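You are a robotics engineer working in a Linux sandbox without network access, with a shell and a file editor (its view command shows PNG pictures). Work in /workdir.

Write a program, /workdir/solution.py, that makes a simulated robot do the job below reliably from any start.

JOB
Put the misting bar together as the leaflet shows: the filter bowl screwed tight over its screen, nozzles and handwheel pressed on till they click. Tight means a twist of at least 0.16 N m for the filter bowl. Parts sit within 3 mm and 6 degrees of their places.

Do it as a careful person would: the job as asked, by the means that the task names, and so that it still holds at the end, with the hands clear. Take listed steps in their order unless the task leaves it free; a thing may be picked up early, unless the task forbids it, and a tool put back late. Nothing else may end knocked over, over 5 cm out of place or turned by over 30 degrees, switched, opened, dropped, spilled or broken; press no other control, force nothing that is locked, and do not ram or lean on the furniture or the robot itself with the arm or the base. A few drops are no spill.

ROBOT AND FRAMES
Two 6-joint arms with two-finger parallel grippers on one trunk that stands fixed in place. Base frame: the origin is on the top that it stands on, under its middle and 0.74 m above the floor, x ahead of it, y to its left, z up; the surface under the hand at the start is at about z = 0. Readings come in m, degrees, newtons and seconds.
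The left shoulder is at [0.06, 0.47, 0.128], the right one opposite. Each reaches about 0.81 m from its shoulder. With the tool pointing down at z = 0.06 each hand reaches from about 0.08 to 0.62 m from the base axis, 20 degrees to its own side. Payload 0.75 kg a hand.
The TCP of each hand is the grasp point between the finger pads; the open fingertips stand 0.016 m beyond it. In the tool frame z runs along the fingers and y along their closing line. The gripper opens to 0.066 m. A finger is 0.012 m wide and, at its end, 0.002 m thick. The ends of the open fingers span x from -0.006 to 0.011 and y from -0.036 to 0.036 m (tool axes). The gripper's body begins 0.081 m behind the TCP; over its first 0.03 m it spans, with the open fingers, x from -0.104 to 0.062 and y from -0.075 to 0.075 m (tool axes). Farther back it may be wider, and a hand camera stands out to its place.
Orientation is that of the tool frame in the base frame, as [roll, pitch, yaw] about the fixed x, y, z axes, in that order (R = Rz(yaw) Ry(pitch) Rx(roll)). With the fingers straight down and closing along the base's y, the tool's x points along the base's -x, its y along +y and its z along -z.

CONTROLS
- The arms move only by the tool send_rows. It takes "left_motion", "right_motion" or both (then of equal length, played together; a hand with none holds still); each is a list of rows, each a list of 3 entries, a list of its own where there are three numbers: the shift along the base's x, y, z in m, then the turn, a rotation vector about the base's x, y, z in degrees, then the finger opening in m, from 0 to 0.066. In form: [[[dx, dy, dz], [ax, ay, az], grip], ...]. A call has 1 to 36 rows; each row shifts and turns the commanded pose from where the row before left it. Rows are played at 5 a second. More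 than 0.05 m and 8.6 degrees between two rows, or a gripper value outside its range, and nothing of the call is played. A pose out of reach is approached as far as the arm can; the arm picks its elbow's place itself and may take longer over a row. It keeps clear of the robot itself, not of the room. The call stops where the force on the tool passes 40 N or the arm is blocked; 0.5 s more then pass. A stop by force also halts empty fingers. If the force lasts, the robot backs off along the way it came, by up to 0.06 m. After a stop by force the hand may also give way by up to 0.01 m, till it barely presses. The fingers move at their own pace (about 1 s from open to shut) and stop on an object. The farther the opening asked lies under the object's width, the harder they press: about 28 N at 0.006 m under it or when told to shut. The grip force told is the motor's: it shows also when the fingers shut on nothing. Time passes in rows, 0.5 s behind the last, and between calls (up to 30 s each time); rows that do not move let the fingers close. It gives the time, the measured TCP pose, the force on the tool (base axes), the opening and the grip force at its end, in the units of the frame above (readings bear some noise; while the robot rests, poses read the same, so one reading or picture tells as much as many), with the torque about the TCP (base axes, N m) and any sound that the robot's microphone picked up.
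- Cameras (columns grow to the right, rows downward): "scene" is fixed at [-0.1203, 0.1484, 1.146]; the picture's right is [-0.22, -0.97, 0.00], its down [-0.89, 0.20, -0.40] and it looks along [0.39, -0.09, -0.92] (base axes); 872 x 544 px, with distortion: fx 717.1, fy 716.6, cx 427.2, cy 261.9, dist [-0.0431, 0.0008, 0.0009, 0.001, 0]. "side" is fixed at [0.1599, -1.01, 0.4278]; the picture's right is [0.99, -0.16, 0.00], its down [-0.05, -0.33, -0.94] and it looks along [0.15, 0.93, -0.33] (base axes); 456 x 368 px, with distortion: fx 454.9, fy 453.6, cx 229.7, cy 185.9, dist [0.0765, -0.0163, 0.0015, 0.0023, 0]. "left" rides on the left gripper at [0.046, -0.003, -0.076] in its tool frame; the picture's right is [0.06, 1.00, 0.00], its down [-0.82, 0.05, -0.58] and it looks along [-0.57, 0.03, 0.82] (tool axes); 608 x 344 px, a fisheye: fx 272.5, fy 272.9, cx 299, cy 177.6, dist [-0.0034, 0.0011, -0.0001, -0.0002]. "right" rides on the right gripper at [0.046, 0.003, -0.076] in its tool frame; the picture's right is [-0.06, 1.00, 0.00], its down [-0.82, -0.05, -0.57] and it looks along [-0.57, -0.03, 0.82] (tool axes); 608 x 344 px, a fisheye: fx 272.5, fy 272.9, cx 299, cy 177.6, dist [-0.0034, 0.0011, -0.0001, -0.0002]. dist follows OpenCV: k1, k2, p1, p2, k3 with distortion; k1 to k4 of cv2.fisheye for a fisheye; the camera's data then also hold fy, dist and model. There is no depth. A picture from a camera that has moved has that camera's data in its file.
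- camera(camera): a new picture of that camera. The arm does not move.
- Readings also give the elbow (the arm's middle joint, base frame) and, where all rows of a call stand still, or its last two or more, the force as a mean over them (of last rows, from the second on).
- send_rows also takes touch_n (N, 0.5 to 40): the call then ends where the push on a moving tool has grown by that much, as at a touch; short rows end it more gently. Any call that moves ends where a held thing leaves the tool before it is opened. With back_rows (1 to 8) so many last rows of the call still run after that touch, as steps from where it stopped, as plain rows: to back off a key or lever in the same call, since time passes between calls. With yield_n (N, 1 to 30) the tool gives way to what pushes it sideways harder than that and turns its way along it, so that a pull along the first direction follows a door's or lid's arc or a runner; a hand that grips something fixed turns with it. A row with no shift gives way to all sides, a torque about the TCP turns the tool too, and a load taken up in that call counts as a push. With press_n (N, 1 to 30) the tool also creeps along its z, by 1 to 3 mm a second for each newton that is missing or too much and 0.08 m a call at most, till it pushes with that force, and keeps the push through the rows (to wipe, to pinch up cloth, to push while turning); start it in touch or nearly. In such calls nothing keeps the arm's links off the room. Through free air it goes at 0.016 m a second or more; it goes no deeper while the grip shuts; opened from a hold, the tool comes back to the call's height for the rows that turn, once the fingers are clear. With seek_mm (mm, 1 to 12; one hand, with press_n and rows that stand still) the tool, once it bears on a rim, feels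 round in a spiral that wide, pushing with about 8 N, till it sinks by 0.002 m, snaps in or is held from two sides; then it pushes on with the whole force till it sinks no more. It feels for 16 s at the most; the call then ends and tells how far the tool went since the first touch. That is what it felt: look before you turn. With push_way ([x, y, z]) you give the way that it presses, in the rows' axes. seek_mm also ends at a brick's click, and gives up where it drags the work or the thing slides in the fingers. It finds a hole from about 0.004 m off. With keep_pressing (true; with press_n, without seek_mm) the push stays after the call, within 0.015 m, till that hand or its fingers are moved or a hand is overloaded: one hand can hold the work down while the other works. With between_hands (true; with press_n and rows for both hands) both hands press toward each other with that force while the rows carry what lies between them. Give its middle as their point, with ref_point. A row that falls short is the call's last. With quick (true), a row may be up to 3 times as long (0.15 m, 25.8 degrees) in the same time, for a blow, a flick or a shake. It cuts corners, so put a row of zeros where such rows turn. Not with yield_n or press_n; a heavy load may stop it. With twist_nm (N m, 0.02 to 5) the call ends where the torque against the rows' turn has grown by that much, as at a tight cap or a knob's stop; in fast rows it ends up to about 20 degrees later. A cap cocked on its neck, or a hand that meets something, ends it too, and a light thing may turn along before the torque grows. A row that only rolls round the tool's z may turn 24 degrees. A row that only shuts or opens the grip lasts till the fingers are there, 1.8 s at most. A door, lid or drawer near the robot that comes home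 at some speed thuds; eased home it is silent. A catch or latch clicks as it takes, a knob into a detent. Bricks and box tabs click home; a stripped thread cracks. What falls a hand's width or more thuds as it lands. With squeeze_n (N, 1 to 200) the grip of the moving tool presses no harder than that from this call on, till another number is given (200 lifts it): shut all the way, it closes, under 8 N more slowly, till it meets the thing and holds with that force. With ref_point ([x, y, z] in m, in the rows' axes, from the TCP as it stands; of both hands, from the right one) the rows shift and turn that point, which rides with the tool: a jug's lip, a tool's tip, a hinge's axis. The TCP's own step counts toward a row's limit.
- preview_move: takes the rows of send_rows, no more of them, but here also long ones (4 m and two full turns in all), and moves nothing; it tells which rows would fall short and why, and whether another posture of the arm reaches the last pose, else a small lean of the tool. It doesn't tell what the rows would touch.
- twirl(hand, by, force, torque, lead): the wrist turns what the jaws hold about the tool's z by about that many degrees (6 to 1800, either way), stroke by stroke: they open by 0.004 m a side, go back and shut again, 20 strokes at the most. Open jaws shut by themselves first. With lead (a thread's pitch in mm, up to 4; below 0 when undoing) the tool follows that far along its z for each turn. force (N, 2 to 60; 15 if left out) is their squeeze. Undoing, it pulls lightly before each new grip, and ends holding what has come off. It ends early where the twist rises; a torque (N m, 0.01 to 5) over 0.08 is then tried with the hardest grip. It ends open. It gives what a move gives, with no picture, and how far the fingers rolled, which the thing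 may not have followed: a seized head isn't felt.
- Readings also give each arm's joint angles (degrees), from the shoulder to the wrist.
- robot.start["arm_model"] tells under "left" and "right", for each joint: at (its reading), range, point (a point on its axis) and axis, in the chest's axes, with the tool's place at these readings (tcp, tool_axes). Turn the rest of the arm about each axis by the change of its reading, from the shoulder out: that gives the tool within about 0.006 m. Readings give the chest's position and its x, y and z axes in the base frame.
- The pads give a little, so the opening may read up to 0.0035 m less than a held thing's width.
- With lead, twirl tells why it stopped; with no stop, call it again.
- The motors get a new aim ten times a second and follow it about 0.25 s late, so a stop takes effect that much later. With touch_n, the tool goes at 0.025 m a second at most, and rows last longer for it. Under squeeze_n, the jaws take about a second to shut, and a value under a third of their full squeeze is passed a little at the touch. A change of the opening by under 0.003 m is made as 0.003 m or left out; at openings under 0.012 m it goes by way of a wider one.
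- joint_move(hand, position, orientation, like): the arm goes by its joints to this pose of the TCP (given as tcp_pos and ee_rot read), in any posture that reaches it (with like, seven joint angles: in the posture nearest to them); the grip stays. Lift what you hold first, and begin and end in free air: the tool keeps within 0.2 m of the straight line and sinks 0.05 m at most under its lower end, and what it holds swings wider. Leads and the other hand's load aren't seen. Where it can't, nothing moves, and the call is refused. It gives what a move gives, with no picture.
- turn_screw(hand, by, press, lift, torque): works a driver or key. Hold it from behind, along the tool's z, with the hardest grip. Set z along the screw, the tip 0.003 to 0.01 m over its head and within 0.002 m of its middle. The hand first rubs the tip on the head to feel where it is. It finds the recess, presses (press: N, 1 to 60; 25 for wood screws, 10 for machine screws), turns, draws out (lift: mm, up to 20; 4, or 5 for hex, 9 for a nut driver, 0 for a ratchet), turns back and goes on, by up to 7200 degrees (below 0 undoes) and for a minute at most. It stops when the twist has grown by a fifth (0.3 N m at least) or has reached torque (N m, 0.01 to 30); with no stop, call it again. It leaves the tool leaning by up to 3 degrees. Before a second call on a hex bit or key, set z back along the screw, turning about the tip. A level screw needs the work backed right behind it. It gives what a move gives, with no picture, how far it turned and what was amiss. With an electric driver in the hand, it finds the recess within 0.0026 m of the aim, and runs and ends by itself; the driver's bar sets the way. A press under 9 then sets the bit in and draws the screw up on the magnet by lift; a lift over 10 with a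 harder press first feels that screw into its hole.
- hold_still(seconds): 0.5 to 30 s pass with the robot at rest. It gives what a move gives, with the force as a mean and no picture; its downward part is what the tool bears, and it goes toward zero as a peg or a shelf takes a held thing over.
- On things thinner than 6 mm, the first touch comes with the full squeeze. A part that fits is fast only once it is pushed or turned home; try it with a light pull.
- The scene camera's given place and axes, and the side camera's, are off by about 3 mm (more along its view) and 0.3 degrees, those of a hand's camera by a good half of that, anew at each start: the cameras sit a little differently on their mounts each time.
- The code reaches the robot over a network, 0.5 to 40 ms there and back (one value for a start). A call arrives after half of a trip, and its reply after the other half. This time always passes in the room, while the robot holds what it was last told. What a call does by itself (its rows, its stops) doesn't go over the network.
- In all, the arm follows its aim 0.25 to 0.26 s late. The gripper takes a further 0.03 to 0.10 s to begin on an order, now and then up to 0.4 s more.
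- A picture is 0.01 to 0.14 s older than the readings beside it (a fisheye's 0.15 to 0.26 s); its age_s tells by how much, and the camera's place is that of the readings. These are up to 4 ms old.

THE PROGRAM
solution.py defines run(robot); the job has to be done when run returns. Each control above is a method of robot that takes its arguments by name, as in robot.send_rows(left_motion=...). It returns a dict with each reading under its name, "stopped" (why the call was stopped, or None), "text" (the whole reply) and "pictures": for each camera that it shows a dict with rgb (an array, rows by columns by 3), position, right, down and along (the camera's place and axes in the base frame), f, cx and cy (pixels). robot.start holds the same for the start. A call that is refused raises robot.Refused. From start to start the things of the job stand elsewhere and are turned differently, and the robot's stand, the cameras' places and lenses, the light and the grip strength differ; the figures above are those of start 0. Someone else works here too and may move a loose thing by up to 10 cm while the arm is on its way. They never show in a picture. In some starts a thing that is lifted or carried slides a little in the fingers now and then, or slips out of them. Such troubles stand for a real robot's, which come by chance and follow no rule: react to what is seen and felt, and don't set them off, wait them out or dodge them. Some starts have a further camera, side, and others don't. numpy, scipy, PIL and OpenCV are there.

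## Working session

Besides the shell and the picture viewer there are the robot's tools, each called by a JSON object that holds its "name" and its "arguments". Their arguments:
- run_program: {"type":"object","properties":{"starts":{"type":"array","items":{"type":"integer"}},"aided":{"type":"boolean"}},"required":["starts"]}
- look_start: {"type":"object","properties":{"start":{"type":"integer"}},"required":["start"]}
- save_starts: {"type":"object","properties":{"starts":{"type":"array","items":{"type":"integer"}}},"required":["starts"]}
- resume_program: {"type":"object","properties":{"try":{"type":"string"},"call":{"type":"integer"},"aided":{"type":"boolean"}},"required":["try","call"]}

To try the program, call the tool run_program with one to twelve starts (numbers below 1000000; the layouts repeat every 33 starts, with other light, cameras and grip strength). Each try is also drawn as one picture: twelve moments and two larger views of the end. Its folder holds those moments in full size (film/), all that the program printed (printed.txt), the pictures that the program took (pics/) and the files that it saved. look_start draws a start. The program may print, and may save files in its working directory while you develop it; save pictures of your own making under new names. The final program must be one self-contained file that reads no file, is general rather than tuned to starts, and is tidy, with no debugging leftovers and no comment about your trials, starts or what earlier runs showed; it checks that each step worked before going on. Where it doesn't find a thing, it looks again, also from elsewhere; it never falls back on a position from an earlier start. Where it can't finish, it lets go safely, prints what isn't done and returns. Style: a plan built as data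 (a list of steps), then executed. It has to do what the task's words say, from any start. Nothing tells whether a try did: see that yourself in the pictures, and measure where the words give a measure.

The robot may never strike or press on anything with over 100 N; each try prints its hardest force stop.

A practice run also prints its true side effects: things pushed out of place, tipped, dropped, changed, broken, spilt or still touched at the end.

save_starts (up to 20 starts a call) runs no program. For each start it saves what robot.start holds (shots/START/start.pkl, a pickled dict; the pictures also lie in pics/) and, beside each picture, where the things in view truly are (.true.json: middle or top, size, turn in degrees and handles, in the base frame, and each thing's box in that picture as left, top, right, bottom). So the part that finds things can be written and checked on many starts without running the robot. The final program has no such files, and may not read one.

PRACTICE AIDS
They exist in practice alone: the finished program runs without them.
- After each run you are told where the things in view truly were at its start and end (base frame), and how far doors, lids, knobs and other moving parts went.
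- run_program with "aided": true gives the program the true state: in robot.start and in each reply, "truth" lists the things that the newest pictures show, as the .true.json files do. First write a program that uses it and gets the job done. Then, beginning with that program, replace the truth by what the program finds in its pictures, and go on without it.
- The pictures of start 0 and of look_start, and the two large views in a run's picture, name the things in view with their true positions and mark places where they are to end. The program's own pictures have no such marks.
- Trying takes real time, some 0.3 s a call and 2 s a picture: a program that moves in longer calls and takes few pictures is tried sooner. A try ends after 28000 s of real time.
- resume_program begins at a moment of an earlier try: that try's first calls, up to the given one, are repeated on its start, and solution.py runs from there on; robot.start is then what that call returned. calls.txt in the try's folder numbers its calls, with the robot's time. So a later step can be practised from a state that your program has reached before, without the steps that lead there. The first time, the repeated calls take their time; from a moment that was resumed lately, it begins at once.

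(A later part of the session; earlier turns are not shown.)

```bash
cd /workdir/dev && cat see.py marks.py bench.py
```

```text
from kinds import *
from log import *

TOP = np.array([[-0.125, -0.55], [0.67, 0.65]])
NEAR = 0.14
HUES = {RED: (2, 16, 0.42, 9), ORANGE: (37, 17, 0.39, 9), BRASS: (67, 14, 0.4, 9), BLUE: (-118, 28, 0.17, 9),
        WOOD: (44, 24, 0.16, 0.39)}


def on_table(X):
    return ((X[..., :2] > TOP[0]) & (X[..., :2] < TOP[1])).all(-1)


def ramp(x, width):
    return np.clip(0.5 + x / width, 0, 1)


def shifted(T, shift):
    return pose(p=shift) @ T


def grow(mask, cells):
    return cv2.dilate(mask.astype(np.uint8), cv2.getStructuringElement(cv2.MORPH_ELLIPSE, (2 * cells + 1,) * 2)) > 0


def pixel_rays(view):
    """Rays through every third pixel, in the camera's frame."""
    if not hasattr(view, "coarse"):
        view.coarse = view.rays(np.stack(np.meshgrid(np.arange(1, view.w + 1, 3), np.arange(1, view.h + 1, 3)), -1))
    return view.coarse


def hide(view, solids=(), T=np.eye(4), balls=np.zeros((0, 4))):
    """Leave out of the picture what lies behind these solids and balls, whose frame is T in the camera's."""
    rays, eye = pixel_rays(view), inv(T)[:3, 3]
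    D, way = rays.reshape(-1, 3) @ T[:3, :3], balls[:, :3] - eye
    hidden = np.isfinite(cast(solids, eye, D)[0])
    hidden |= (D @ way.T > np.sqrt(np.maximum((way ** 2).sum(1) - balls[:, 3] ** 2, 0))).any(1)
    view.free[grow(np.kron(hidden.reshape(rays.shape[:2]), np.ones((3, 3))), 3)[:view.h, :view.w]] = 0
    view.slopes.clear()


def hide_fingers(view, hulls):
    """The same for the fingers, given in the camera's frame, with a narrow margin."""
    for hull in hulls:
        a, b = (hull.corners[i] for i in np.triu_indices(len(hull.corners), 1))
        X = np.vstack([a + (b - a) * t for t in np.linspace(0, 1, 5)])
        outline = cv2.convexHull(view.project(X[X[:, 2] > 0]).round().astype(np.int32))
        cv2.fillConvexPoly(view.free, outline, 0)
        cv2.polylines(view.free, [outline], True, 0, 4)
    view.slopes.clear()


def table_grey(view):
    """The colour in which a camera shows the grey table top."""
    D, eye = pixel_rays(view) @ view.given[:3, :3].T, view.given[:3, 3]
    seen = on_table(eye + D * eye[2] / np.maximum(-D[..., 2:], 1e-6))
    rgb = cv2.resize(view.img, seen.shape[::-1], interpolation=cv2.INTER_AREA)[seen]
    tints = (rgb + 1) / (rgb.mean(1, keepdims=True) + 1)
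    grey = np.median(tints, 0)
    for _ in range(3):
        grey = np.median(tints[np.argsort(np.abs(tints - grey).sum(1))[:len(tints) // 2]], 0)
    return grey


class Chart:
    """A picture, taken from the pose C, laid flat on the table between two corners."""

    def __init__(self, view, C, lo, hi, cell):
        x, y = (np.arange(a, b, cell) for a, b in zip(lo, hi))
        self.X = np.stack(np.meshgrid(x, y, [0.008], indexing="ij"), -1)[:, :, 0]
        self.view, self.eye, self.cell, self.maps = view, C[:3, 3], cell, {}
        self.uv = view.project(apply(inv(C), self.X))
        self.feat, self.known = sample(view.feat, self.uv), sample(view.free, self.uv) > 0.9

    def likeness(self, colour):
        """How much each cell looks like a colour, from 0 to 1. Small things count by how they stand out."""
        if colour not in self.maps:
            light, a, b = np.moveaxis(self.feat, 2, 0)
            strength, square = np.hypot(a, b), np.ones((25, 25), np.uint8)
            if colour == BLACK:
                around = cv2.morphologyEx(light * self.known, cv2.MORPH_CLOSE, square)
                like = ramp(around - light - 0.36, 0.3) * ramp(0.27 - strength, 0.1)
            elif colour == WHITE:
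                like = ramp(light - self.view.white + 0.17, 0.12) * ramp(0.2 - strength, 0.1)
            else:
                hue, spread, least, most = HUES[colour]
                off = np.abs(wrap(np.arctan2(b, a) - np.radians(hue)))
                like = ramp(spread - np.degrees(off), 10) * ramp(np.minimum(strength - least, most - strength), 0.1)
            if colour in (ORANGE, BLUE):
                tint, share = ((a + b) * np.exp(light - self.view.level), 0.36) if colour == ORANGE else (-a - b, 0.55)
                excess = cv2.morphologyEx(tint, cv2.MORPH_TOPHAT, square)
                core = cv2.blur(like * self.known * (excess > 0.25), (3, 3)) > 0.5
                peak = cv2.dilate(excess * core, np.ones((15, 15), np.uint8))
                like = ramp(excess / np.maximum(peak, 0.25) - share, 0.3) * (peak > 0)
            self.maps[colour] = np.float32(like * self.known * (on_table(self.X) | (colour == WHITE)))
        return self.maps[colour]

    def paint(self, solids, T, cells):
        """The colours that solids at the pose T would give to these cells."""
        X = self.X[cells]
        D = unit(X.reshape(-1, 3) - self.eye) @ T[:3, :3]
        return cast(solids, apply(inv(T), self.eye), D)[1].reshape(X.shape[:-1])

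    def match(self, sort, solids, T, slack):
        """Slide a thing across the chart by up to so many cells: how well its colours then agree, and its pose."""
        painted = self.paint(solids, T, np.s_[slack:-slack, slack:-slack])
        total = np.zeros((2 * slack + 1,) * 2)
        for colour in sort.colours:
            inside = painted == colour
            around = grow(inside, 6) & ~np.isin(painted, (CLEAR, MESH))
            hit, near = (cv2.matchTemplate(self.likeness(colour), np.float32(m), cv2.TM_CCORR) for m in (inside, around))
            shown = cv2.matchTemplate(np.float32(self.known), np.float32(inside), cv2.TM_CCORR)
            total += 2 * hit / (0.8 * shown + 0.2 * inside.sum() + near + 1) / len(sort.colours)
        step = (np.array(np.unravel_index(total.argmax(), total.shape)) - slack) * self.cell
        nearer = 1 - apply(T, sort.middle)[2] / self.eye[2]
        return total.max(), pose(p=np.r_[step * nearer, 0]) @ T


def cup_round(sort, T):
    """A riser stands only in a cup."""
    return CUP if sort is RISER and T[2, 2] > 0.9 else []


class Finder:
    """Looks for things in a picture taken from the pose C; floor gives the height of what they rest on."""

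    def __init__(self, view, C, floor):
        self.view, self.C, self.eye, self.floor = view, C, C[:3, 3], floor

    def find(self, sorts, most, least=0.4, near=None):
        """Up to so many things of these sorts, which share their first colour, as (score, sort, pose), best first."""
        cell = max(1.5 * MM, min(sort.reach for sort in sorts) / 50)
        lo, hi = TOP + [[0], [0.3 * (sorts[0] is LEAFLET)]] if near is None else (near[:2] - NEAR, near[:2] + NEAR)
        chart = Chart(self.view, self.C, lo, hi, cell)
        like, found = chart.likeness(sorts[0].colours[0]), []
        width = 0.06 if sorts[0] in (LEAFLET, BOARD) else 0.005
        for _ in range(2 * most + 2):
            density = cv2.GaussianBlur(like, (0, 0), width / cell)
            peak = np.unravel_index(density.argmax(), like.shape)
            if density[peak] < 0.1:
                break
            seed = chart.X[peak]
            score, sort, T = self.examine(sorts, seed, cell)
            like = like * (np.linalg.norm(chart.X - seed, axis=2) > 2.5 * width)
            if score > least:
                like = like * ~grow(chart.paint(sort.solids, T, np.s_[:]) != NONE, 3)
                found.append((score, sort, T))
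        found.sort(key=lambda f: -f[0])
        middles = [apply(T, sort.middle) for _, sort, T in found]
        return [f for i, f in enumerate(found)
                if all(np.linalg.norm(middles[i] - other) > 0.012 for other in middles[:i])][:most]

    def shows(self, point, near=None):
        """Whether a point is in view, and near enough to another to have been searched."""
        inside = near is None or np.abs(point - near)[:2].max() < NEAR - 0.03
        return inside and sample(self.view.free, self.view.project(apply(inv(self.C), point[None])))[0] > 0.5

    def cloth(self):
        """Rods over whatever large pale thing lies on the table."""
        chart = Chart(self.view, self.C, *TOP, 0.005)
        pale = cv2.blur(chart.likeness(WHITE), (7, 7)) > 0.5
        X = chart.X[::4, ::4][pale[::4, ::4]]
        X = X + (self.eye - X) * 0.03 / self.eye[2]
        return [rod(12, -30, 20, pose(p=x)) for x in X] if len(X) < 150 else []

    def settled(self, sort, T):
        """The pose moved along the line of sight till the thing rests on the floor."""
        if not isinstance(sort, Kind):
            return T
        sight = apply(T, sort.middle) - self.eye
        for _ in range(2):
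            X = apply(T, sort.skin)
            T = shifted(T, sight / sight[2] * ((0.008 if cup_round(sort, T) else self.floor(X)) - X[:, 2]).max())
        return T

    def uneven(self, sort, point):
        """Whether an edge of the floor runs under or beside a part at that point."""
        return np.ptp(self.floor(point + np.array([about_z(a)[:3, 0] for a in range(7)]) * (sort.reach + 0.004))) > 0.002

    def doubt(self, sort, T, shift=0.003, swing=8.0):
        """The covariance of a resting thing's pose: wide where the floor under it is uneven."""
        if not isinstance(sort, Kind):
            return doubt_about(sort.middle, [0.01, 0.01, swing / 2], [2 * shift, 2 * shift, 1e-5])
        uneven, lying = self.uneven(sort, apply(T, sort.middle)), abs(T[2, 2]) < 0.9
        tilt, rise = (9, 0.004) if uneven and not cup_round(sort, T) else (0.5 + 2 * lying, 0.0007)
        return doubt_about(sort.middle, [tilt, tilt, swing if lying else 0.01], [shift, shift, rise], T[:3, :3].T)

    def follow(self, sort, T, cov, others=None, **how):
        """Fit a thing's edges near a pose: the score and the pose."""
        others = cup_round(sort, T) if others is None else others
        fit = locate(self.view, sort.solids, inv(self.C) @ T, cov, up=T[2, :3], others=others, **how)
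        return fit.score, self.C @ fit.T

    def examine(self, sorts, seed, cell):
        """The sort and pose that best explain the colour round a point of the table."""
        sight, trials = (seed - self.eye) / (seed - self.eye)[2], []
        for sort in sorts:
            top = min(max(apply(T, sort.middle)[2] for T in sort.rests) + sort.reach, 0.7 * self.eye[2])
            stretch = np.linalg.norm(sight) / (1 - 0.7 * top / self.eye[2])
            slack = int(min(sort.reach * stretch * 0.9 / cell, 30))
            half = min(sort.reach * stretch, 100 * cell) + (slack + 6) * cell
            chart = Chart(self.view, self.C, seed[:2] - half, seed[:2] + half, cell)

            def match(T):
                score, T = chart.match(sort, sort.solids + cup_round(sort, T), self.settled(sort, T), slack)
                return score - 0.1 * min(abs(T[2, 2] - sort.rests[0][2, 2]), 1), T

            rests = sort.rests + (sort.propped if self.uneven(sort, seed) else [])
            rough = [match(shifted(T, (seed + sight * (apply(T, sort.middle)[2] - seed[2])) * [1, 1, 0])) for T in rests]
            trials += [(sort, *match(T)) for _, T in sorted(rough, key=lambda r: -r[0])[:4]]
        trials.sort(key=lambda t: -t[1])
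        results = []
        for sort, colour_score, T in trials[:4]:
            if colour_score >= trials[0][1] - 0.15:
                T = self.settled(sort, T)
                edge_score, T = self.follow(sort, T, self.doubt(sort, T), tries=1, draws=400)
                results.append(((colour_score + edge_score) / 2, sort, T))
                TRACE.append((sort.name, round(T[2, 2], 1), round(colour_score, 2), round(edge_score, 2)))  #dbg
        return max(results, key=lambda r: r[0])
from see import *


def thin_edges(view):
    """The picture's edges, one pixel wide, and the direction across each pixel's strongest change of colour."""
    gx, gy = slopes(view, 0.8)
    channel = (gx * gx + gy * gy).argmax(2)[..., None]
    gx, gy = (np.take_along_axis(g, channel, 2)[..., 0] for g in (gx, gy))
    return cv2.Canny(np.int16(gx * 1000), np.int16(gy * 1000), 60, 120, L2gradient=True) > 0, np.arctan2(gy, gx)


def pivoted(slides):
    """Poses in the tool's frame that turn about the pads' middle and shift along them; a row is (turn, x, z)."""
    T = np.tile(np.eye(4), (len(slides), 1, 1))
    T[:, :3, :3] = spin([0, 1, 0], slides[:, 0])
    T[:, :3, 3] = PAD - T[:, :3, :3] @ PAD + np.insert(slides[:, 1:], 1, 0, axis=1)
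    return T


class Marks:
    """The edges of a held part, at the pose T in the hand, as they showed right after the grasp. Later pictures tell
    by them whether it has slid between the pads."""

    SPREAD = np.array([np.radians(10), 4 * MM, 4 * MM])

    def __init__(self, view, mount, kind, T):
        self.mount, self.T = mount, T
        seen = inv(mount) @ T
        eye = inv(seen)[:3, 3]
        P, D = kind.solids[0].edges(eye, 0.3 * MM)
        visible = kind.solids[0].hit(eye, unit(P - eye))[0] > np.linalg.norm(P - eye, axis=1) - MM
        X, ahead = apply(seen, P[visible]), apply(seen, (P + D * 1e-4)[visible])
        uv = view.project(X)
        along = unit(view.project(ahead) - uv)
        edges, across = thin_edges(view)
        pixels, across = np.argwhere(edges)[:, ::-1], across[edges]
        apart = np.linalg.norm(pixels[:, None] - uv, axis=2) + 5 * np.abs(np.c_[np.cos(across), np.sin(across)] @ along.T)
        near = apart.min(1) < 4.5
        depth = np.linalg.norm(X[apart[near].argmin(1)], axis=1, keepdims=True)
        self.points = apply(mount, view.rays(pixels[near]) * depth)
        self.bins = np.round(across[near] / np.pi * 8).astype(int) % 8
        self.weights = 0.3 + np.abs(np.sin(across[near]))

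    def follow(self, view):
        """How well a picture agrees with the part as grasped and with the best slide, and the pose after that slide."""
        edges, across = thin_edges(view)
        maps = [cv2.distanceTransform(np.uint8(~edges | (np.abs(np.sin(across - k * np.pi / 8)) > 0.4)), cv2.DIST_L2, 5)
                for k in range(8)]
        maps = np.vstack(np.pad(maps, ((0, 0), (1, 1), (1, 1)), constant_values=99)) 

        def agreement(Z, blur, skip=1):
            T = inv(self.mount) @ pivoted(Z * self.SPREAD)
            uv = view.project(np.einsum("nij,kj->nki", T[:, :3, :3], self.points[::skip]) + T[:, None, :3, 3])
            uv = np.clip(uv + 1, 0, [view.w + 1, view.h + 1]) + np.outer(self.bins[::skip], [0, view.h + 2])
            fits = np.exp(-0.5 * (sample(maps, uv) / blur) ** 2)
            return fits @ self.weights[::skip] / self.weights[::skip].sum() - 0.008 * (Z ** 2).sum(1)

        rng, skip = np.random.default_rng(0), 1 + len(self.points) // 120
        Z = rng.standard_normal((6000, 3)) * 1.2
        for blur, step in ((4, 0.25), (3, 0.15), (2, 0.08), (1.5, 0.05), (1.2, 0.03), (1.2, 0.015)):
            best = Z[np.argsort(-agreement(Z, blur, skip))[:40]]
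            strides = best[rng.integers(40, size=800)] - best[rng.integers(40, size=800)]
            Z = np.vstack([best, np.repeat(best, 20, 0) + 0.4 * strides + rng.standard_normal((800, 3)) * step])
        scores = agreement(Z, 1.2)
        self.z=Z[scores.argmax()]*self.SPREAD  #dbg
        return agreement(np.zeros((1, 3)), 1.2)[0], scores.max(), pivoted(Z[[scores.argmax()]] * self.SPREAD)[0] @ self.T
from rig import *
from see import *

PARKED = np.radians([0, -25, 95, 0, 80, 0])
CLUTTER = Prism([-2000, -2000, -500], [2000, 2000, 65])
STOCK = {WHEEL: 1, SCREEN: 1, BOWL: 1, RISER: 4, NOZZLE: 4}


def pointing(heading, lean=0.0, cant=0.0):
    """The tool's axes: fingers down, leant toward the heading and canted sideways (degrees), its camera beyond."""
    return Rotation.from_euler("ZYX", [heading, -lean, cant], degrees=True).as_matrix() @ np.diag([-1.0, 1, -1])


class Bench:
    """What is known of the table and the arms, and how to move there."""

    def __init__(self, robot):
        self.robot, self.rng = robot, np.random.default_rng(0)
        self.gauge = Gauge(robot.start, {name: Chain(robot.start, name) for name in HANDS})
        self.arms = left, right = [Arm(robot, name, self.gauge) for name in HANDS]
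        left.other, right.other = right, left
        self.greys = {name: table_grey(View(robot.start["pictures"][name])) for name in HANDS + ("scene",)}
        self.leaflet, self.boards, self.cups, self.cloth, self.loose = None, [], [], [], []
        self.fitted, self.begun, self.home, self.mishaps, self.tries = {}, set(), set(), [], 0

    @property
    def floors(self):
        plate = [] if self.gauge.pipe_guess is None else [Prism([-168, -45, 0], [183, 45, 8], self.gauge.pipe())]
        return [TABLE] + plate + [Prism([-110, -100, 0], [110, 100, 8], T) for T in self.boards]

    def floor(self, X):
        """The height of the table, board or plate under some points."""
        return 0.008 * np.any([floor.distance(X * [1, 1, 0] + UP * 0.004) < -MM for floor in self.floors], 0)

    def pipe_solids(self):
        return PIPE + [solid for part in self.fitted.values() for solid in part.kind.solids_at(part.T)]

    def things(self, but=None):
        """All that stands on the floors; but is a loose part or a seat to leave out."""
        things = FIXTURES + self.cups + [r for part in self.loose if part is not but for r in part.kind.rods(part.T)]
        if self.leaflet is not None:
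            face = self.leaflet @ at(-101) @ pose(turn([0, np.pi / 6, 0]))
            things += [Prism([0, -213, 0], [170, 213, 312], face)]
        if self.gauge.pipe_guess is not None:
            T = self.gauge.pipe()
            things += [Prism([-182, -17, 0], [180, 17, 46], T), rod(16, 0, 55, T @ at(STEM)), rod(9, 0, 80, T @ at(STEM)),
                       rod(23, 0, 68, T @ at(HEAD))] + [rod(11, 0, 71, T @ at(x)) for x in SOCKETS]
            things += [r for seat, part in self.fitted.items() if seat is not but for r in part.kind.rods(T @ part.T)]
        return things

    def obstacles(self, arm, but=None, parked=False):
        """The things and the other arm, as it stands or else parked."""
        other = arm.other
        balls = hand_balls(0)[:16] if parked or np.abs(other.goal - PARKED).max() < 0.2 else self.load(other)
        limbs = arm_balls(other.chain, PARKED if parked else other.q, balls)[0]
        return self.things(but) + [rod(r, -r, r, at(x, y, z)) for x, y, z, r in limbs / MM] + stand(other.chain)

    def load(self, arm):
        """Balls for the gripper and what it holds."""
        return np.vstack([hand_balls(arm.opening)] + ([arm.held.kind.balls(arm.held.T)] if arm.held else []))

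    def room(self, arm, Q, balls, obstacles):
        """The arm's clearance in each posture, with these balls on its tool."""
        body = arm_balls(arm.chain, Q, balls)
        own = np.linalg.norm(body[:, 13:29, None, :3] - body[:, None, :9, :3], axis=3) - body[:, 13:29, None, 3] - 0.03
        return np.minimum.reduce([clearance(body, obstacles), clearance(body[:, 9:], stand(arm.chain)), own.min((1, 2))])

    def travel(self, arm, goal):
        """Go to a posture through free air."""
        balls, obstacles = self.load(arm), self.obstacles(arm) + self.floors
        ends = np.array([arm.goal, goal])
        lists = (obstacles, [CLUTTER])
        at_ends = [self.room(arm, ends, balls, things) for things in lists]

        def is_free(a, b):
            Q = np.linspace(a, b, 3 + int(np.abs(b - a).max() / 0.03))
            away = np.linalg.norm((Q[:, None] - ends) * [1, 1, 1, 0.5, 0.5, 0.25], axis=2)
            return all((self.room(arm, Q, balls, things) >= np.minimum(0.02, (room + 0.06 * away).min(1) - slack)).all()
                       for things, room, slack in zip(lists, at_ends, (MM, 0.01)))

        path = ends if is_free(*ends) else None
        for _ in range(3 if path is None else 0):
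            lifts = [shifted(T, UP * h) for T in arm.chain.forward(ends)[2] for h in (0.03, 0.07, 0.12, 0.18)]
            Q = np.vstack([arm.chain.inverse(lifts)[0], PARKED])
            pairs = self.rng.integers(len(Q), size=(2, 50))
            Q = np.vstack([Q, np.where(self.rng.random((50, 6)) < 0.5, Q[pairs[0]], Q[pairs[1]])])
            Q = Q[(arm.chain.room(Q) > 0) & (self.room(arm, Q, balls, obstacles) > 0.01)]
            path = route(*ends, Q, is_free)
            if path is not None:
                break
        if path is None:
            raise Trouble("there is no free way for the %s arm" % arm.name)
        for i, q in enumerate(path):
            if i:
                arm.swing(q, rest=2 * (i == len(path) - 1 or not arm.aim_known))
            if not arm.aim_known and self.room(arm, arm.q, balls, obstacles)[0] > 0.015:
                arm.regain_aim()

    def lifted(self, arm, T, least=0.0):
        """The tool's pose raised, by at least so much, till it is in free air or nothing more is gained."""
        heights, balls = np.arange(0, 0.145, 0.01), self.load(arm)
        ups = np.array([shifted(T, UP * h) for h in heights])
        Q, slack = arm.chain.inverse(ups)
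        room = self.room(arm, Q, balls, self.obstacles(arm) + self.floors)
        worth = (np.minimum(room, 0.02) + 0.3 * np.minimum(clearance(carried(ups, balls), [CLUTTER]), 0.02)
                 + np.minimum(heights - least, 0) - 0.01 * heights)
        reached = (np.minimum.accumulate(slack) > min(slack[0], 0) - 0.02) & (np.abs(Q - Q[0]).max(1) < 1.2)
        return ups[np.where(reached, worth, -np.inf).argmax()]

    def rise(self, arm, least=0.0):
        T = self.lifted(arm, arm.target, least)
        if T[2, 3] > arm.target[2, 3] + MM:
            arm.slide(T)
        self.spread(arm)

    def reach(self, arm, T):
        """Bring the tool to a pose: up, across and down, with the other arm out of the way unless it holds a part."""
        if not arm.other.held:
            self.park(arm.other)
        self.rise(arm)
        above = self.lifted(arm, T)
        self.travel(arm, arm.chain.inverse(above)[0][0])
        if above[2, 3] > T[2, 3] + MM:
            arm.slide(T)

    def spread(self, arm):
        """Open empty fingers wide, once they have room."""
        if not arm.held and arm.grip < arm.WIDEST:
            if self.room(arm, arm.q, hand_balls(arm.WIDEST), self.obstacles(arm) + self.floors)[0] > 3 * MM:
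                arm.fingers_to(arm.WIDEST)

    def park(self, arm):
        if np.abs(arm.goal - PARKED).max() > 0.15:
            self.rise(arm)
            self.travel(arm, PARKED)

    def viewpoint(self, arm, point, distance, twist=0, lean=0, cant=0):
        """A free pose of the tool, as near as may be to this twist, lean and cant, that has the point well in view."""
        way = point - arm.chain.shoulder
        heading = np.degrees(np.arctan2(way[1], way[0]))
        tries = np.array([(a, b, c, d) for a in (0, -25, 25, -50, 50, -90, 90) for b in (0, -15, 15, 30, 45)
                          for c in (0, -20, 20) for d in (0, 0.04, 0.09)])
        axes = [pointing(heading + twist + a, lean + b, cant + c) for a, b, c, _ in tries]
        T = np.array([pose(R, point - R @ [0.012, 0, distance + more]) for R, more in zip(axes, tries[:, 3])])
        Q, slack = arm.chain.inverse(T)
        room = self.room(arm, Q, self.load(arm), self.obstacles(arm, parked=True) + self.floors + [CLUTTER])
        cost = np.abs(tries) @ [0.005, 0.015, 0.015, 12] - 10 * room
        cost[(slack < 0.05) | (room < 0.012) | (np.abs(Q[:, 3]) > 2.4)] = np.inf
        return T[cost.argmin()] if np.isfinite(cost.min()) else None

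    def nearest_arms(self, point):
        return sorted(self.arms, key=lambda arm: np.linalg.norm(point - arm.chain.shoulder))

    def mishaps_near(self, point):
        return sum(np.linalg.norm(point - other) < 0.03 for other in self.mishaps)

    def forget(self, seat):
        self.fitted.pop(seat, None)
        self.home.discard(seat)
```

```bash
cd /workdir/dev && cat look.py grasp.py log.py wrap.py show.py
```

```text
from bench import *

ROBOT_POST = [Lathe(plain(BLACK, (0, 0), (64, 0), (64, 30), (34, 60), (34, 800), (0, 800)))]
ARM_FOOT = plain(BLACK, (0, 0), (108, 0), (108, 16), (70, 16), (70, 165), (0, 165))
SURE = {RISER: 0.55, WHEEL: 0.45, SCREEN: 0.45, BOWL: 0.45, NOZZLE: 0.35}


def picture(bench, name):
    view = prepare(View(bench.robot.camera(camera=name)["pictures"][name]), bench.greys[name])
    view.name = name
    if name in HANDS:
        view.read = bench.gauge.chains[name].inverse(view.given @ inv(bench.gauge.mounts[name]))[0][0]
    return view


def without_robot(bench, view):
    """Leave the post, the arms' feet and the arms out of a picture."""
    solids, balls = list(ROBOT_POST), []
    for arm in bench.arms:
        foot = pose(p=arm.chain.shoulder * [1, 1, 0])
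        solids += [Lathe(ARM_FOOT, foot), block([-175, -58, 0], [0, 58, 78], BLACK, frame=foot)]
        if arm.name != view.name:
            balls.append(arm_balls(arm.chain, arm.q, bench.load(arm))[0])
    hide(view, solids, inv(bench.gauge.camera(view)), np.vstack(balls))
    return view


def hand_picture(bench, arm, mount=False):
    """A hand camera's picture without its fingers, which may first serve to find how the camera is mounted."""
    view = picture(bench, arm.name)
    if mount:
        bench.gauge.sight(view, fingers(arm.opening), lambda x: inv(bench.gauge.mount(arm.name, x)),
                          doubt_about([0, 0, 0], 0.15, 0.4 * MM), 0.4, up=-UP)
    hide_fingers(view, fingers(arm.opening, inv(bench.gauge.mount(arm.name))))
    return view


def look_at(bench, arms, point, distance, mount=False, **how):
    """A picture of a point by the first of these arms that can get one."""
    for arm in arms:
        T = bench.viewpoint(arm, point, distance, **how)
        if T is not None:
            bench.reach(arm, T)
            return hand_picture(bench, arm, mount)
    return None


def finder(bench, view):
    return Finder(view, bench.gauge.camera(view), bench.floor)


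def sight_pipe(bench, view, least=0.45):
    """Learn from the pipe's edges in a picture, if they are about where they are expected."""
    gauge = bench.gauge
    eye = apply(inv(gauge.pipe()), gauge.camera(view)[:3, 3])
    T0 = inv(gauge.camera(view)) @ gauge.pipe()  #dbg
    fit = gauge.sight(view, bench.pipe_solids(), lambda x: inv(gauge.camera(view, x)) @ gauge.pipe(x),
                      doubt_about(eye, 0.08, 0.3 * MM), least)
    say('    pipe', view.name, fit.score, fit.count, mm(gap(T0, fit.T)), keep('pipe', view, bench))  #dbg
    return fit


def check_pipe(bench, view):
    """Follow the pipe from close by; only if that explains the picture clearly better has it shifted."""
    gauge = bench.gauge
    gauge.loosen_pipe(0.15, 0.5 * MM)
    still = sight_pipe(bench, view, 0.33)
    if still.score < 0.45 and still.count >= 30:
        cov, least = gauge.cov.copy(), max(0.4, still.score + 0.12)
        gauge.loosen_pipe(2, 6 * MM)
        if sight_pipe(bench, view, least).score < least:
            gauge.cov = cov
            if still.score < 0.25:
                raise Trouble("the pipe is not where it was")


def find_pipe(bench, view):
    """Find the pipe anywhere in a picture."""
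    colours = [BRASS, BLACK] + sorted({part.kind.colours[0] for part in bench.fitted.values()} & {RED, ORANGE})
    sort = Sort("misting pipe", bench.pipe_solids(), colours, [STEM, 0, 40], 300, headings([STEM, 0], 45))
    for _, _, T in finder(bench, view).find([sort], 1, 0.5):
        bench.gauge.loosen_pipe(2, 0.01, about_upright(T))
        return sight_pipe(bench, view).score >= 0.45
    return False


def about_upright(T):
    return shifted(about_z(np.arctan2(T[1, 0], T[0, 0])), T[:3, 3] * [1, 1, 0])


def find_leaflet(bench, view):
    for _, _, T in finder(bench, view).find([LEAFLET], 1, 0.6):
        bench.leaflet = T


def missing(bench, kind):
    """How many parts of a kind must lie about."""
    return STOCK[kind] - sum(part.kind is kind for part in [*bench.fitted.values(), *(arm.held for arm in bench.arms)] if part)


def hide_known(bench, view):
    back = inv(bench.gauge.camera(view))
    hide(view, bench.pipe_solids()[1:], back @ bench.gauge.pipe())
    if bench.leaflet is not None:
        hide(view, LEAFLET.solids, back @ bench.leaflet)


def take_stock(bench, view, near=None):
    """Bring the list of loose parts up to date from a picture, all over or near a point."""
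    look = finder(bench, view)
    for kinds in ([WHEEL], [SCREEN, BOWL], [RISER], [NOZZLE]):
        kinds = [kind for kind in kinds if missing(bench, kind)]
        if not kinds:
            continue
        found = [Part(kind, T, score) for score, kind, T in look.find(kinds, sum(map(STOCK.get, kinds)), 0.3, near)
                 if score > SURE[kind] and (not cup_round(kind, T) or bench.floor(T[None, :3, 3])[0] or not bench.boards)]
        for kind in kinds:
            old = [part for part in bench.loose if part.kind is kind]
            for part in old:
                part.score *= 0.6 if look.shows(part.middle, near) else 1
            parts = sorted(old + [part for part in found if part.kind is kind], key=lambda part: -part.score)
            parts = [part for i, part in enumerate(parts)
                     if all(np.linalg.norm(part.middle - other.middle) > 1.6 * kind.radius for other in parts[:i])]
            bench.loose = [part for part in bench.loose if part not in old] + parts[:missing(bench, kind)]
    say('  stock', view.name, keep('stock', view, bench, *[(p.kind, p.T) for p in bench.loose]))  #dbg
    for p in bench.loose: say('     ', where(p)) if look.shows(p.middle, near) else 0  #dbg


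def overview(bench):
    """The scene camera's picture, with the arms out of the way and the leaflet and the pipe found."""
    if bench.leaflet is None:
        find_leaflet(bench, without_robot(bench, picture(bench, "scene")))
    for arm in bench.arms:
        bench.park(arm)
    view = without_robot(bench, picture(bench, "scene"))
    find_leaflet(bench, view)
    if bench.gauge.pipe_guess is not None:
        bench.gauge.loosen_pipe(0.15, 0.5 * MM)
    if (bench.gauge.pipe_guess is None or sight_pipe(bench, view).score < 0.45) and not find_pipe(bench, view):
        if not any(find_pipe(bench, other) for other in sweep(bench, view)):
            raise Trouble("the pipe is not to be seen")
    return view


def survey(bench):
    """Take stock of the whole table."""
    view = overview(bench)
    hide_known(bench, view)
    look = finder(bench, view)
    bench.boards = [T for _, _, T in look.find([BOARD], 2, 0.55)] or bench.boards
    bench.cloth = look.cloth()
    take_stock(bench, view)
    return view


def sweep(bench, scene):
    """Hand cameras' pictures from all over the table, first of the places that the scene camera sees worst."""
    chart = Chart(scene, bench.gauge.camera(scene), [0.08, -0.53], [0.65, 0.6], 0.01)
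    points = np.array([(x, y, 0.01) for x in (0.17, 0.35, 0.53) for y in (-0.44, -0.22, 0, 0.22, 0.44)])
    hidden = [(~chart.known & (np.linalg.norm(chart.X - point, axis=2) < 0.13)).sum() for point in points]
    for point in points[np.argsort(hidden)[::-1]]:
        view = look_at(bench, [arm for arm in bench.nearest_arms(point) if not arm.held], point, 0.2)
        if view is not None:
            view.point = point
            yield without_robot(bench, view)


def search(bench, kind):
    """Look for a loose part, from elsewhere too if the scene camera does not show one."""
    others = sweep(bench, survey(bench))
    while not any(part.kind is kind for part in bench.loose):
        view = next(others, None)
        if view is None:
            raise Trouble("no loose %s is to be seen" % kind.name)
        hide_known(bench, view)
        take_stock(bench, view, view.point)


def look_closely(bench, arm, part):
    """Look down on a loose part and its neighbours; the part of its kind that is now nearest to where it was."""
    point = part.middle
    view = look_at(bench, [arm, arm.other], point, 0.085 + 0.6 * part.kind.length, lean=35 * (part.kind is not NOZZLE))
    if view is None:
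        return part
    hide_known(bench, without_robot(bench, view))
    look = finder(bench, view)
    for i, T in enumerate(bench.boards):
        if np.linalg.norm(T[:3, 3] - point) < 0.2:
            score, T = look.follow(BOARD, T, look.doubt(BOARD, T, 0.0015, 2))
            bench.boards[i] = T if score > 0.6 else bench.boards[i]
    bench.loose.remove(part)
    known = list(bench.loose)
    take_stock(bench, view, point)
    nearby = [new for new in bench.loose if new.kind is part.kind and new not in known]
    if not nearby:
        raise Trouble("the %s is not where it was" % part.kind.name)
    return min(nearby, key=lambda new: np.linalg.norm(new.middle - point))


def calibrate(bench, name):
    """Learn an arm's zero errors from views of the pipe."""
    arm, side = bench.arms[HANDS.index(name)], 1 if name == "left" else -1
    before, good = (bench.gauge.x.copy(), bench.gauge.cov.copy()), 0
    toward = np.sign(apply(inv(bench.gauge.pipe()), arm.chain.shoulder)[0])
    for x, distance, twist, lean, cant in ((90, 0.17, 0, 0, 0), (110, 0.12, 60, 15, 0), (0, 0.13, 20, 45, 0),
                                           (60, 0.12, -50, 10, 15), (130, 0.1, 30, 0, -15)):
        point = apply(bench.gauge.pipe(), [toward * x * MM, 0, 0.06]) + bench.rng.normal(0, 0.005, 3)
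        view = look_at(bench, [arm], point, distance, True, twist=side * twist, lean=lean, cant=side * cant)
        good += view is not None and sight_pipe(bench, view).score > 0.6
    say('  offsets', name, np.degrees(bench.gauge.offsets(name)), good)  #dbg
    if good < 3:
        bench.gauge.x, bench.gauge.cov = before
        raise Trouble("the %s camera does not show the pipe plainly" % name)


def fit_held(bench, arm, view, T, angles, shifts):
    """Fit the held part to a picture near the pose T in the hand, with doubts (degrees, mm) in the tool's axes."""
    mount, back = bench.gauge.mount(arm.name), inv(T)
    cov = doubt_about(apply(back, PAD), angles, np.array(shifts) * MM, back[:3, :3])
    fit = locate(view, arm.held.kind.solids, inv(mount) @ T, cov, up=(arm.tool @ T)[2, :3], others=fingers(arm.opening, back))
    return fit.score, mount @ fit.T


def sight_held(bench, arm, view):
    """See whether the held part has slid between the pads, and where to."""
    part = arm.held
    still = fit_held(bench, arm, view, part.T, [0.5, 1.5, 1], [0.7, 0.3, 0.7])
    turned = [pose(p=PAD) @ pose(turn([0, np.radians(a), 0])) @ pose(p=-PAD) @ part.T for a in range(-45, 46, 15)]
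    slid = max(((score - 0.1 * np.linalg.norm(gap(part.T, T) * [1, 1, 0, 20, 20, 20]), T)
                for score, T in (fit_held(bench, arm, view, T, [1, 6, 1], [3, 0.3, 4]) for T in turned)), key=lambda f: f[0])
    say('    held', [(round(float(f[0]), 2), mm(gap(pose(p=PAD), f[1] @ inv(part.T) @ pose(p=PAD))).round(1).tolist()) for f in (still, slid)], keep('held', view, bench, (part.kind, arm.tool @ part.T)))  #dbg
    if slid[0] > max(still[0] + 0.13, 0.35):
        part.T = slid[1]
        say('    SLID')  #dbg
    hide(view, part.kind.solids, inv(bench.gauge.mount(arm.name)) @ part.T)


def sight_seat(bench, view, seat, high):
    """How well a picture shows the seat's part there, up to so much too high, and the part's pose from its seat."""
    pipe, kept = bench.gauge.pipe(), [part for other, part in bench.fitted.items() if other is not seat]
    cov = doubt_about([0, 0, 0], [1, 1, 0.01], np.array([0.5 * MM, 0.5 * MM, high / 2]))
    solids = PIPE + [solid for part in kept if part.kind is not SCREEN for solid in part.kind.solids_at(part.T)]
    others = [Moved(solid, inv(seat.T)) for solid in solids]
    score, T = finder(bench, view).follow(seat.kind, pipe @ seat.T @ at(z=high / MM / 4), cov, others)
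    say('    seat', seat.name, score, mm(gap(pipe @ seat.T, T)), keep('seat', view, bench, (seat.kind, T)))  #dbg
    return score, inv(pipe @ seat.T) @ T
from look import *

SPINS = np.array([about_z(a) for a in np.radians(np.arange(0, 360, 10))])
SLANTS = sorted({side * slant for slant in (0, 15, 30, 45, 60, 75, 90, 110, 130, 150) for side in (-1, 1)} | {180}, key=abs)
DETOUR = 3.0
Grasp = namedtuple("Grasp", "cost arm grip G opening")


def hold(grip, slant, aside=3):
    """The tool's pose in a part's frame; slant is the angle (degrees) of the fingers from the part's axis."""
    a = np.radians(slant)
    R = np.array([[-np.cos(a), 0, np.sin(a)], [0, 1, 0], [-np.sin(a), 0, -np.cos(a)]])
    return pose(R, (UP * grip.height - R @ [aside, 0, grip.depth]) * MM)


def backed(T, distance):
    return T @ pose(p=[0, 0, -distance])


def stand_off(kind, G):
    """How far the tool has to draw back from the pose G on a part to be clear of it and see it."""
    return 0.045 + max((np.array([0, kind.length]) - G[2, 3]) * -G[2, 2]) + 0.5 * kind.radius * abs(G[2, 0])


def let_go_width(grip):
    return min(Arm.WIDEST, (grip.width + 10) * MM)


def rate_poses(bench, arm, ways, balls, obstacles):
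    """A cost for each tool pose, given the poses on its way in (ways[0] are the poses themselves); infinite where the
    arm cannot go. Room, level jaws and easy joints count for a pose."""
    ways = np.array(ways)
    Q, slack = arm.chain.inverse(ways)
    Q, slack = Q.reshape(len(ways), -1, 6), slack.reshape(len(ways), -1).min(0)
    cost = np.full(len(slack), np.inf)
    k = np.flatnonzero((slack > 0.04) & (np.abs(Q[..., 3]).max(0) < 2.75) & (np.ptp(Q, axis=0).max(1) < 0.7))
    if len(k):
        graze = 0.5 - clearance(carried(ways[0, k], balls), bench.floors, 0.5 * MM) / MM
        k = k[graze < 3]
        cost[k] = graze[graze < 3]
    if len(k):
        room = bench.room(arm, Q[:, k].reshape(-1, 6), balls, obstacles).reshape(len(ways), -1).min(0)
        soft = np.maximum(clearance(carried(ways[0, k], balls), bench.cloth), -0.01)
        strain = 0.15 * Q[0, k, 3] ** 2 + 0.04 * Q[0, k, 5] ** 2 + 0.4 * np.exp(-slack[k] / 0.15)
        risk = 2.5 * np.exp(-np.maximum(room, 0) / 0.005) + np.exp(-soft / 0.01) + 8 * ways[0, k, 2, 1] ** 2
        cost[k] += np.where(room > 0, risk + strain, np.inf)
    return cost


def rate_seating(bench, arm, seat, grip, G):
    """The cost of bringing a part, held at G, to its seat for each of the spins."""
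    T = bench.gauge.pipe() @ seat.T @ SPINS @ G
    ways = [T, shifted(T, UP * seat.entry), shifted(T, UP * seat.hover), backed(T, 0.025), backed(T, 0.05)]
    cost = rate_poses(bench, arm, ways, hand_balls(let_go_width(grip)), bench.obstacles(arm, seat, parked=True))
    return cost + 0.8 * (1 + G[2, 2]) + 0.3 * (G[2, 0] < -0.1)


def best_grasp(bench, part, seat):
    """The grasp of a loose part that is best for taking it and then seating it, if need be after a regrasp."""
    best, kind = Grasp(np.inf, None, None, None, None), part.kind
    for arm in bench.nearest_arms(part.middle):
        obstacles = bench.obstacles(arm, part, parked=True)
        for grip, slant in [(g, s) for g in kind.grips for s in SLANTS if g.slants[0] <= abs(s) <= g.slants[1]]:
            G = hold(grip, slant)
            onward = min(rate_seating(bench, arm, seat, grip, G).min(), DETOUR + 0.2 * abs(G[2, 2]))
            for play, short, penalty in ((18, 0, 0), (9, 0, 0.5), (14, 2.5, 0.8), (7, 2.5, 1.4)):
                if onward + penalty < best.cost:
                    T, opening = part.T @ SPINS @ backed(G, short * MM), min((grip.width + play) * MM, Arm.WIDEST)
                    ways = [T, shifted(T, UP * 0.03)] + [backed(T, k * stand_off(kind, G)) for k in (0.3, 0.6, 1)]
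                    cost = rate_poses(bench, arm, ways, hand_balls(opening), obstacles) + onward + penalty
                    cost += bench.rng.random() * 0.8 * bench.mishaps_near(part.middle)
                    if cost.min() < best.cost:
                        best = Grasp(cost.min(), arm, grip, inv(part.T) @ T[cost.argmin()], opening)
    if best.arm is None:
        raise Trouble("the %s cannot be reached" % kind.name)
    return best


def best_rest(bench, arm, owner):
    """The pose in which to set the held part down so that the owner can easily take it: in the open, standing or
    lying with its top toward the owner; failing that, leaning low."""
    part, things = arm.held, bench.things() + bench.floors[1:] + stand(owner.chain)
    spots = np.array([(x, y, 0.0) for x in np.arange(0.02, 0.56, 0.02) for y in np.arange(-0.4, 0.41, 0.02)])
    room = clearance(np.c_[spots + UP * 0.02, np.zeros(len(spots))][:, None], things + bench.cloth, 0.1)
    far = [np.linalg.norm(spots - a.chain.shoulder * [1, 1, 0], axis=1) for a in (owner, arm)]
    worth = room - 0.3 * np.abs(far[0] - 0.42) - 0.6 * np.maximum(far[1] - 0.48, 0) + 0.01 * bench.rng.random(len(spots))
    poses, extra = [], []
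    for i in np.argsort(-worth)[:24:2]:
        toward = unit((owner.chain.shoulder - spots[i]) * [1, 1, 0])
        for T in part.kind.rests + part.kind.resting(60) + part.kind.resting(45):
            stands, lies = T[2, 2] > 0.9 and part.kind is not RISER, abs(T[2, 2]) < 0.1
            if stands or -0.1 < T[2, 2] < 0.9 and T[:3, 2] @ toward > 0.3:
                spins = SPINS if stands else SPINS[::3]
                unrest = -1 if stands else 1.5 * (1 - T[:3, 2] @ toward) + (0 if lies else 6 + 4 * T[2, 2])
                poses += list(shifted(T, spots[i]) @ spins)
                extra += [unrest - 30 * worth[i]] * len(spins)
    T = np.array(poses) @ inv(part.T)
    ways = [T, shifted(T, UP * 0.04), backed(T, 0.05)]
    cost = rate_poses(bench, arm, ways, hand_balls(let_go_width(part.grip)), bench.obstacles(arm, parked=True)) + extra
    if not np.isfinite(cost.min()):
        raise Trouble("there is no place to set the %s down" % part.kind.name)
    return poses[cost.argmin()]


def best_meeting(bench, giver):
    """Where the giver best holds out its part, top first, and the other arm's grasp of it there."""
    part, taker, options = giver.held, giver.other, []
    grip, toward = part.kind.grips[0], np.sign(taker.chain.shoulder[1])
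    for x, z, rise in [(x, z, rise) for x in (0.24, 0.32) for z in (0.26, 0.32) for rise in (0, 20)]:
        P = pose(turn([-toward * np.radians(90 - rise), 0, 0]), [x, 0, z])
        costs = []
        for arm, G in ((giver, inv(part.T)), (taker, hold(grip, 0))):
            T = P @ SPINS @ G
            costs.append(rate_poses(bench, arm, [T, backed(T, 0.06)], hand_balls(Arm.WIDEST), bench.things()))
        spins = [SPINS[cost.argmin()] for cost in costs]
        options.append((P @ spins[0], Grasp(sum(cost.min() for cost in costs), taker, grip,
                                            inv(spins[0]) @ spins[1] @ hold(grip, 0), Arm.WIDEST)))
    P, grasp = min(options, key=lambda option: option[1].cost)
    if not np.isfinite(grasp.cost):
        raise Trouble("the hands cannot meet")
    return P, grasp
from core import *
import pickle, traceback, time, os
np.set_printoptions(linewidth=200,suppress=True,precision=2)
OUT=None; TRACE=[]; LOG=[]; T0=time.time(); NOW=[0]; TRUTH=[[]]
def say(*a):
    global OUT
    if OUT is None: OUT=open('out.txt','w')
    print('%4d'%NOW[0],*[round(float(x),2) if isinstance(x,(float,np.floating)) else x for x in a],file=OUT,flush=True)
def said(arm):
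    r=arm.reply; NOW[0]=r['time_s']
    for l in r['text'].split('\n'):
        if l.startswith('heard'): say('   ',l)
def mm(v): return v*np.repeat([57.3,1000],3)
def st(arm,tag=''):
    r=arm.reply; n=arm.name
    say('   ',tag,'miss',arm.miss([0,0,.012])*1000,'F',np.array(r.get(n+'_mean force',r[n+'_ft_force'])),'open %.1f'%(arm.opening*1000),r[n+'_grasp_force'])
def keep(tag,view,b,*things):
    LOG.append(dict(tag=tag,t=NOW[0],name=view.name,pic=dict(rgb=cv2.imencode('.png',view.rgb)[1],f=view.f[0],fy=view.f[1],cx=view.c[0],cy=view.c[1],dist=view.dist[:5],model='fisheye' if view.fisheye else '',right=view.given[:3,0],down=view.given[:3,1],along=view.given[:3,2],position=view.given[:3,3]),
        cam=b.gauge.camera(view),mount=b.gauge.mount(view.name) if view.name!='scene' else None,pipe=None if b.gauge.pipe_guess is None else b.gauge.pipe(),opening={a.name:a.opening for a in b.arms},free=cv2.imencode('.png',view.free.astype('uint8'))[1],grey=b.greys[view.name],
        boards=list(b.boards),things=[(k.name,T.copy()) for k,T in things]))
    return '#%d'%(len(LOG)-1)
def dump(): pickle.dump(LOG,open('log.pkl','wb'))
def where(part): return '%s %s tilt %.0f head %.0f sc %.2f'%(part.kind.name[-6:],(part.middle*1000).round(1),np.degrees(np.arccos(np.clip(part.T[2,2],-1,1))),np.degrees(np.arctan2(part.T[1,2],part.T[0,2])),part.score)
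_run=run
def run(robot):
    try: _run(robot)
    except Exception: say(traceback.format_exc()); print(traceback.format_exc()[-600:])
    say('END real %d s'%(time.time()-T0)); dump()
from job import *
import sys,glob
K={k.name:k for k in KINDS}
def unlog(d):
    p=dict(d['pic']); p['rgb']=cv2.imdecode(p['rgb'],1); v=prepare(View(p),d['grey']); v.name=d['name']; v.free=cv2.imdecode(d['free'],0).astype('float32'); return v
def logof(r): return pickle.load(open(sorted(glob.glob('/workdir/runs/%s*'%r))[0]+'/log.pkl','rb'))
def draw(d,s=1.3,things=None,crop=None):
    v=unlog(d); im=(255*(v.rgb[:,:,::-1]/255.)**.75); im[v.free==0]=im[v.free==0]*.6+np.array([60,0,60])*.4
    im=cv2.resize(im.astype('uint8'),None,fx=s,fy=s,interpolation=cv2.INTER_CUBIC); B=inv(d['cam']); things=d['things'] if things is None else things
    L=[(K[n].solids,T,(0,255,0)) for n,T in things]+[(BOARD.solids,T,(255,255,0)) for T in d['boards']]+([(PIPE,d['pipe'],(0,255,255))] if d['pipe'] is not None else [])
    for S,T,c in L:
        try: e=Outline(v,S,B@T,pitch=4)
        except Exception: continue
        for u,w in (v.project(apply(B@T,e.P))+.5)*s-.5: cv2.circle(im,(int(round(u)),int(round(w))),1 if s>2 else 0,c,-1)
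    if crop:
        u,w=(v.project(apply(B@things[0][1],K[things[0][0]].middle))*s).astype(int); im=np.pad(im,((900,900),(900,900),(0,0)))[w+900-crop:w+900+crop,u+900-crop:u+900+crop].copy()
    return im
def sheet(ims,n,name='/workdir/dev/a.png'):
    h,w=max(i.shape[0] for i in ims),max(i.shape[1] for i in ims); ims=[np.pad(i,((0,h-i.shape[0]),(0,w-i.shape[1]),(0,0))) for i in ims]
    while len(ims)%n: ims.append(ims[0]*0)
    cv2.imwrite(name,np.vstack([np.hstack(ims[k:k+n]) for k in range(0,len(ims),n)]))
if __name__=='__main__':
    L=logof(sys.argv[1]); crop=int(sys.argv[3]) if len(sys.argv)>3 else None; ims=[]
    for i in map(int,sys.argv[2].split(',')):
        im=draw(L[i],2.5 if crop else 1.28 if L[i]['name']!='scene' else .89,crop=crop); cv2.putText(im,'%d %s'%(i,L[i]['tag']),(4,18),0,.6,(0,255,255),2); ims.append(im)
    sheet(ims,min(len(ims),1560//(2*crop) if crop else 2))
```

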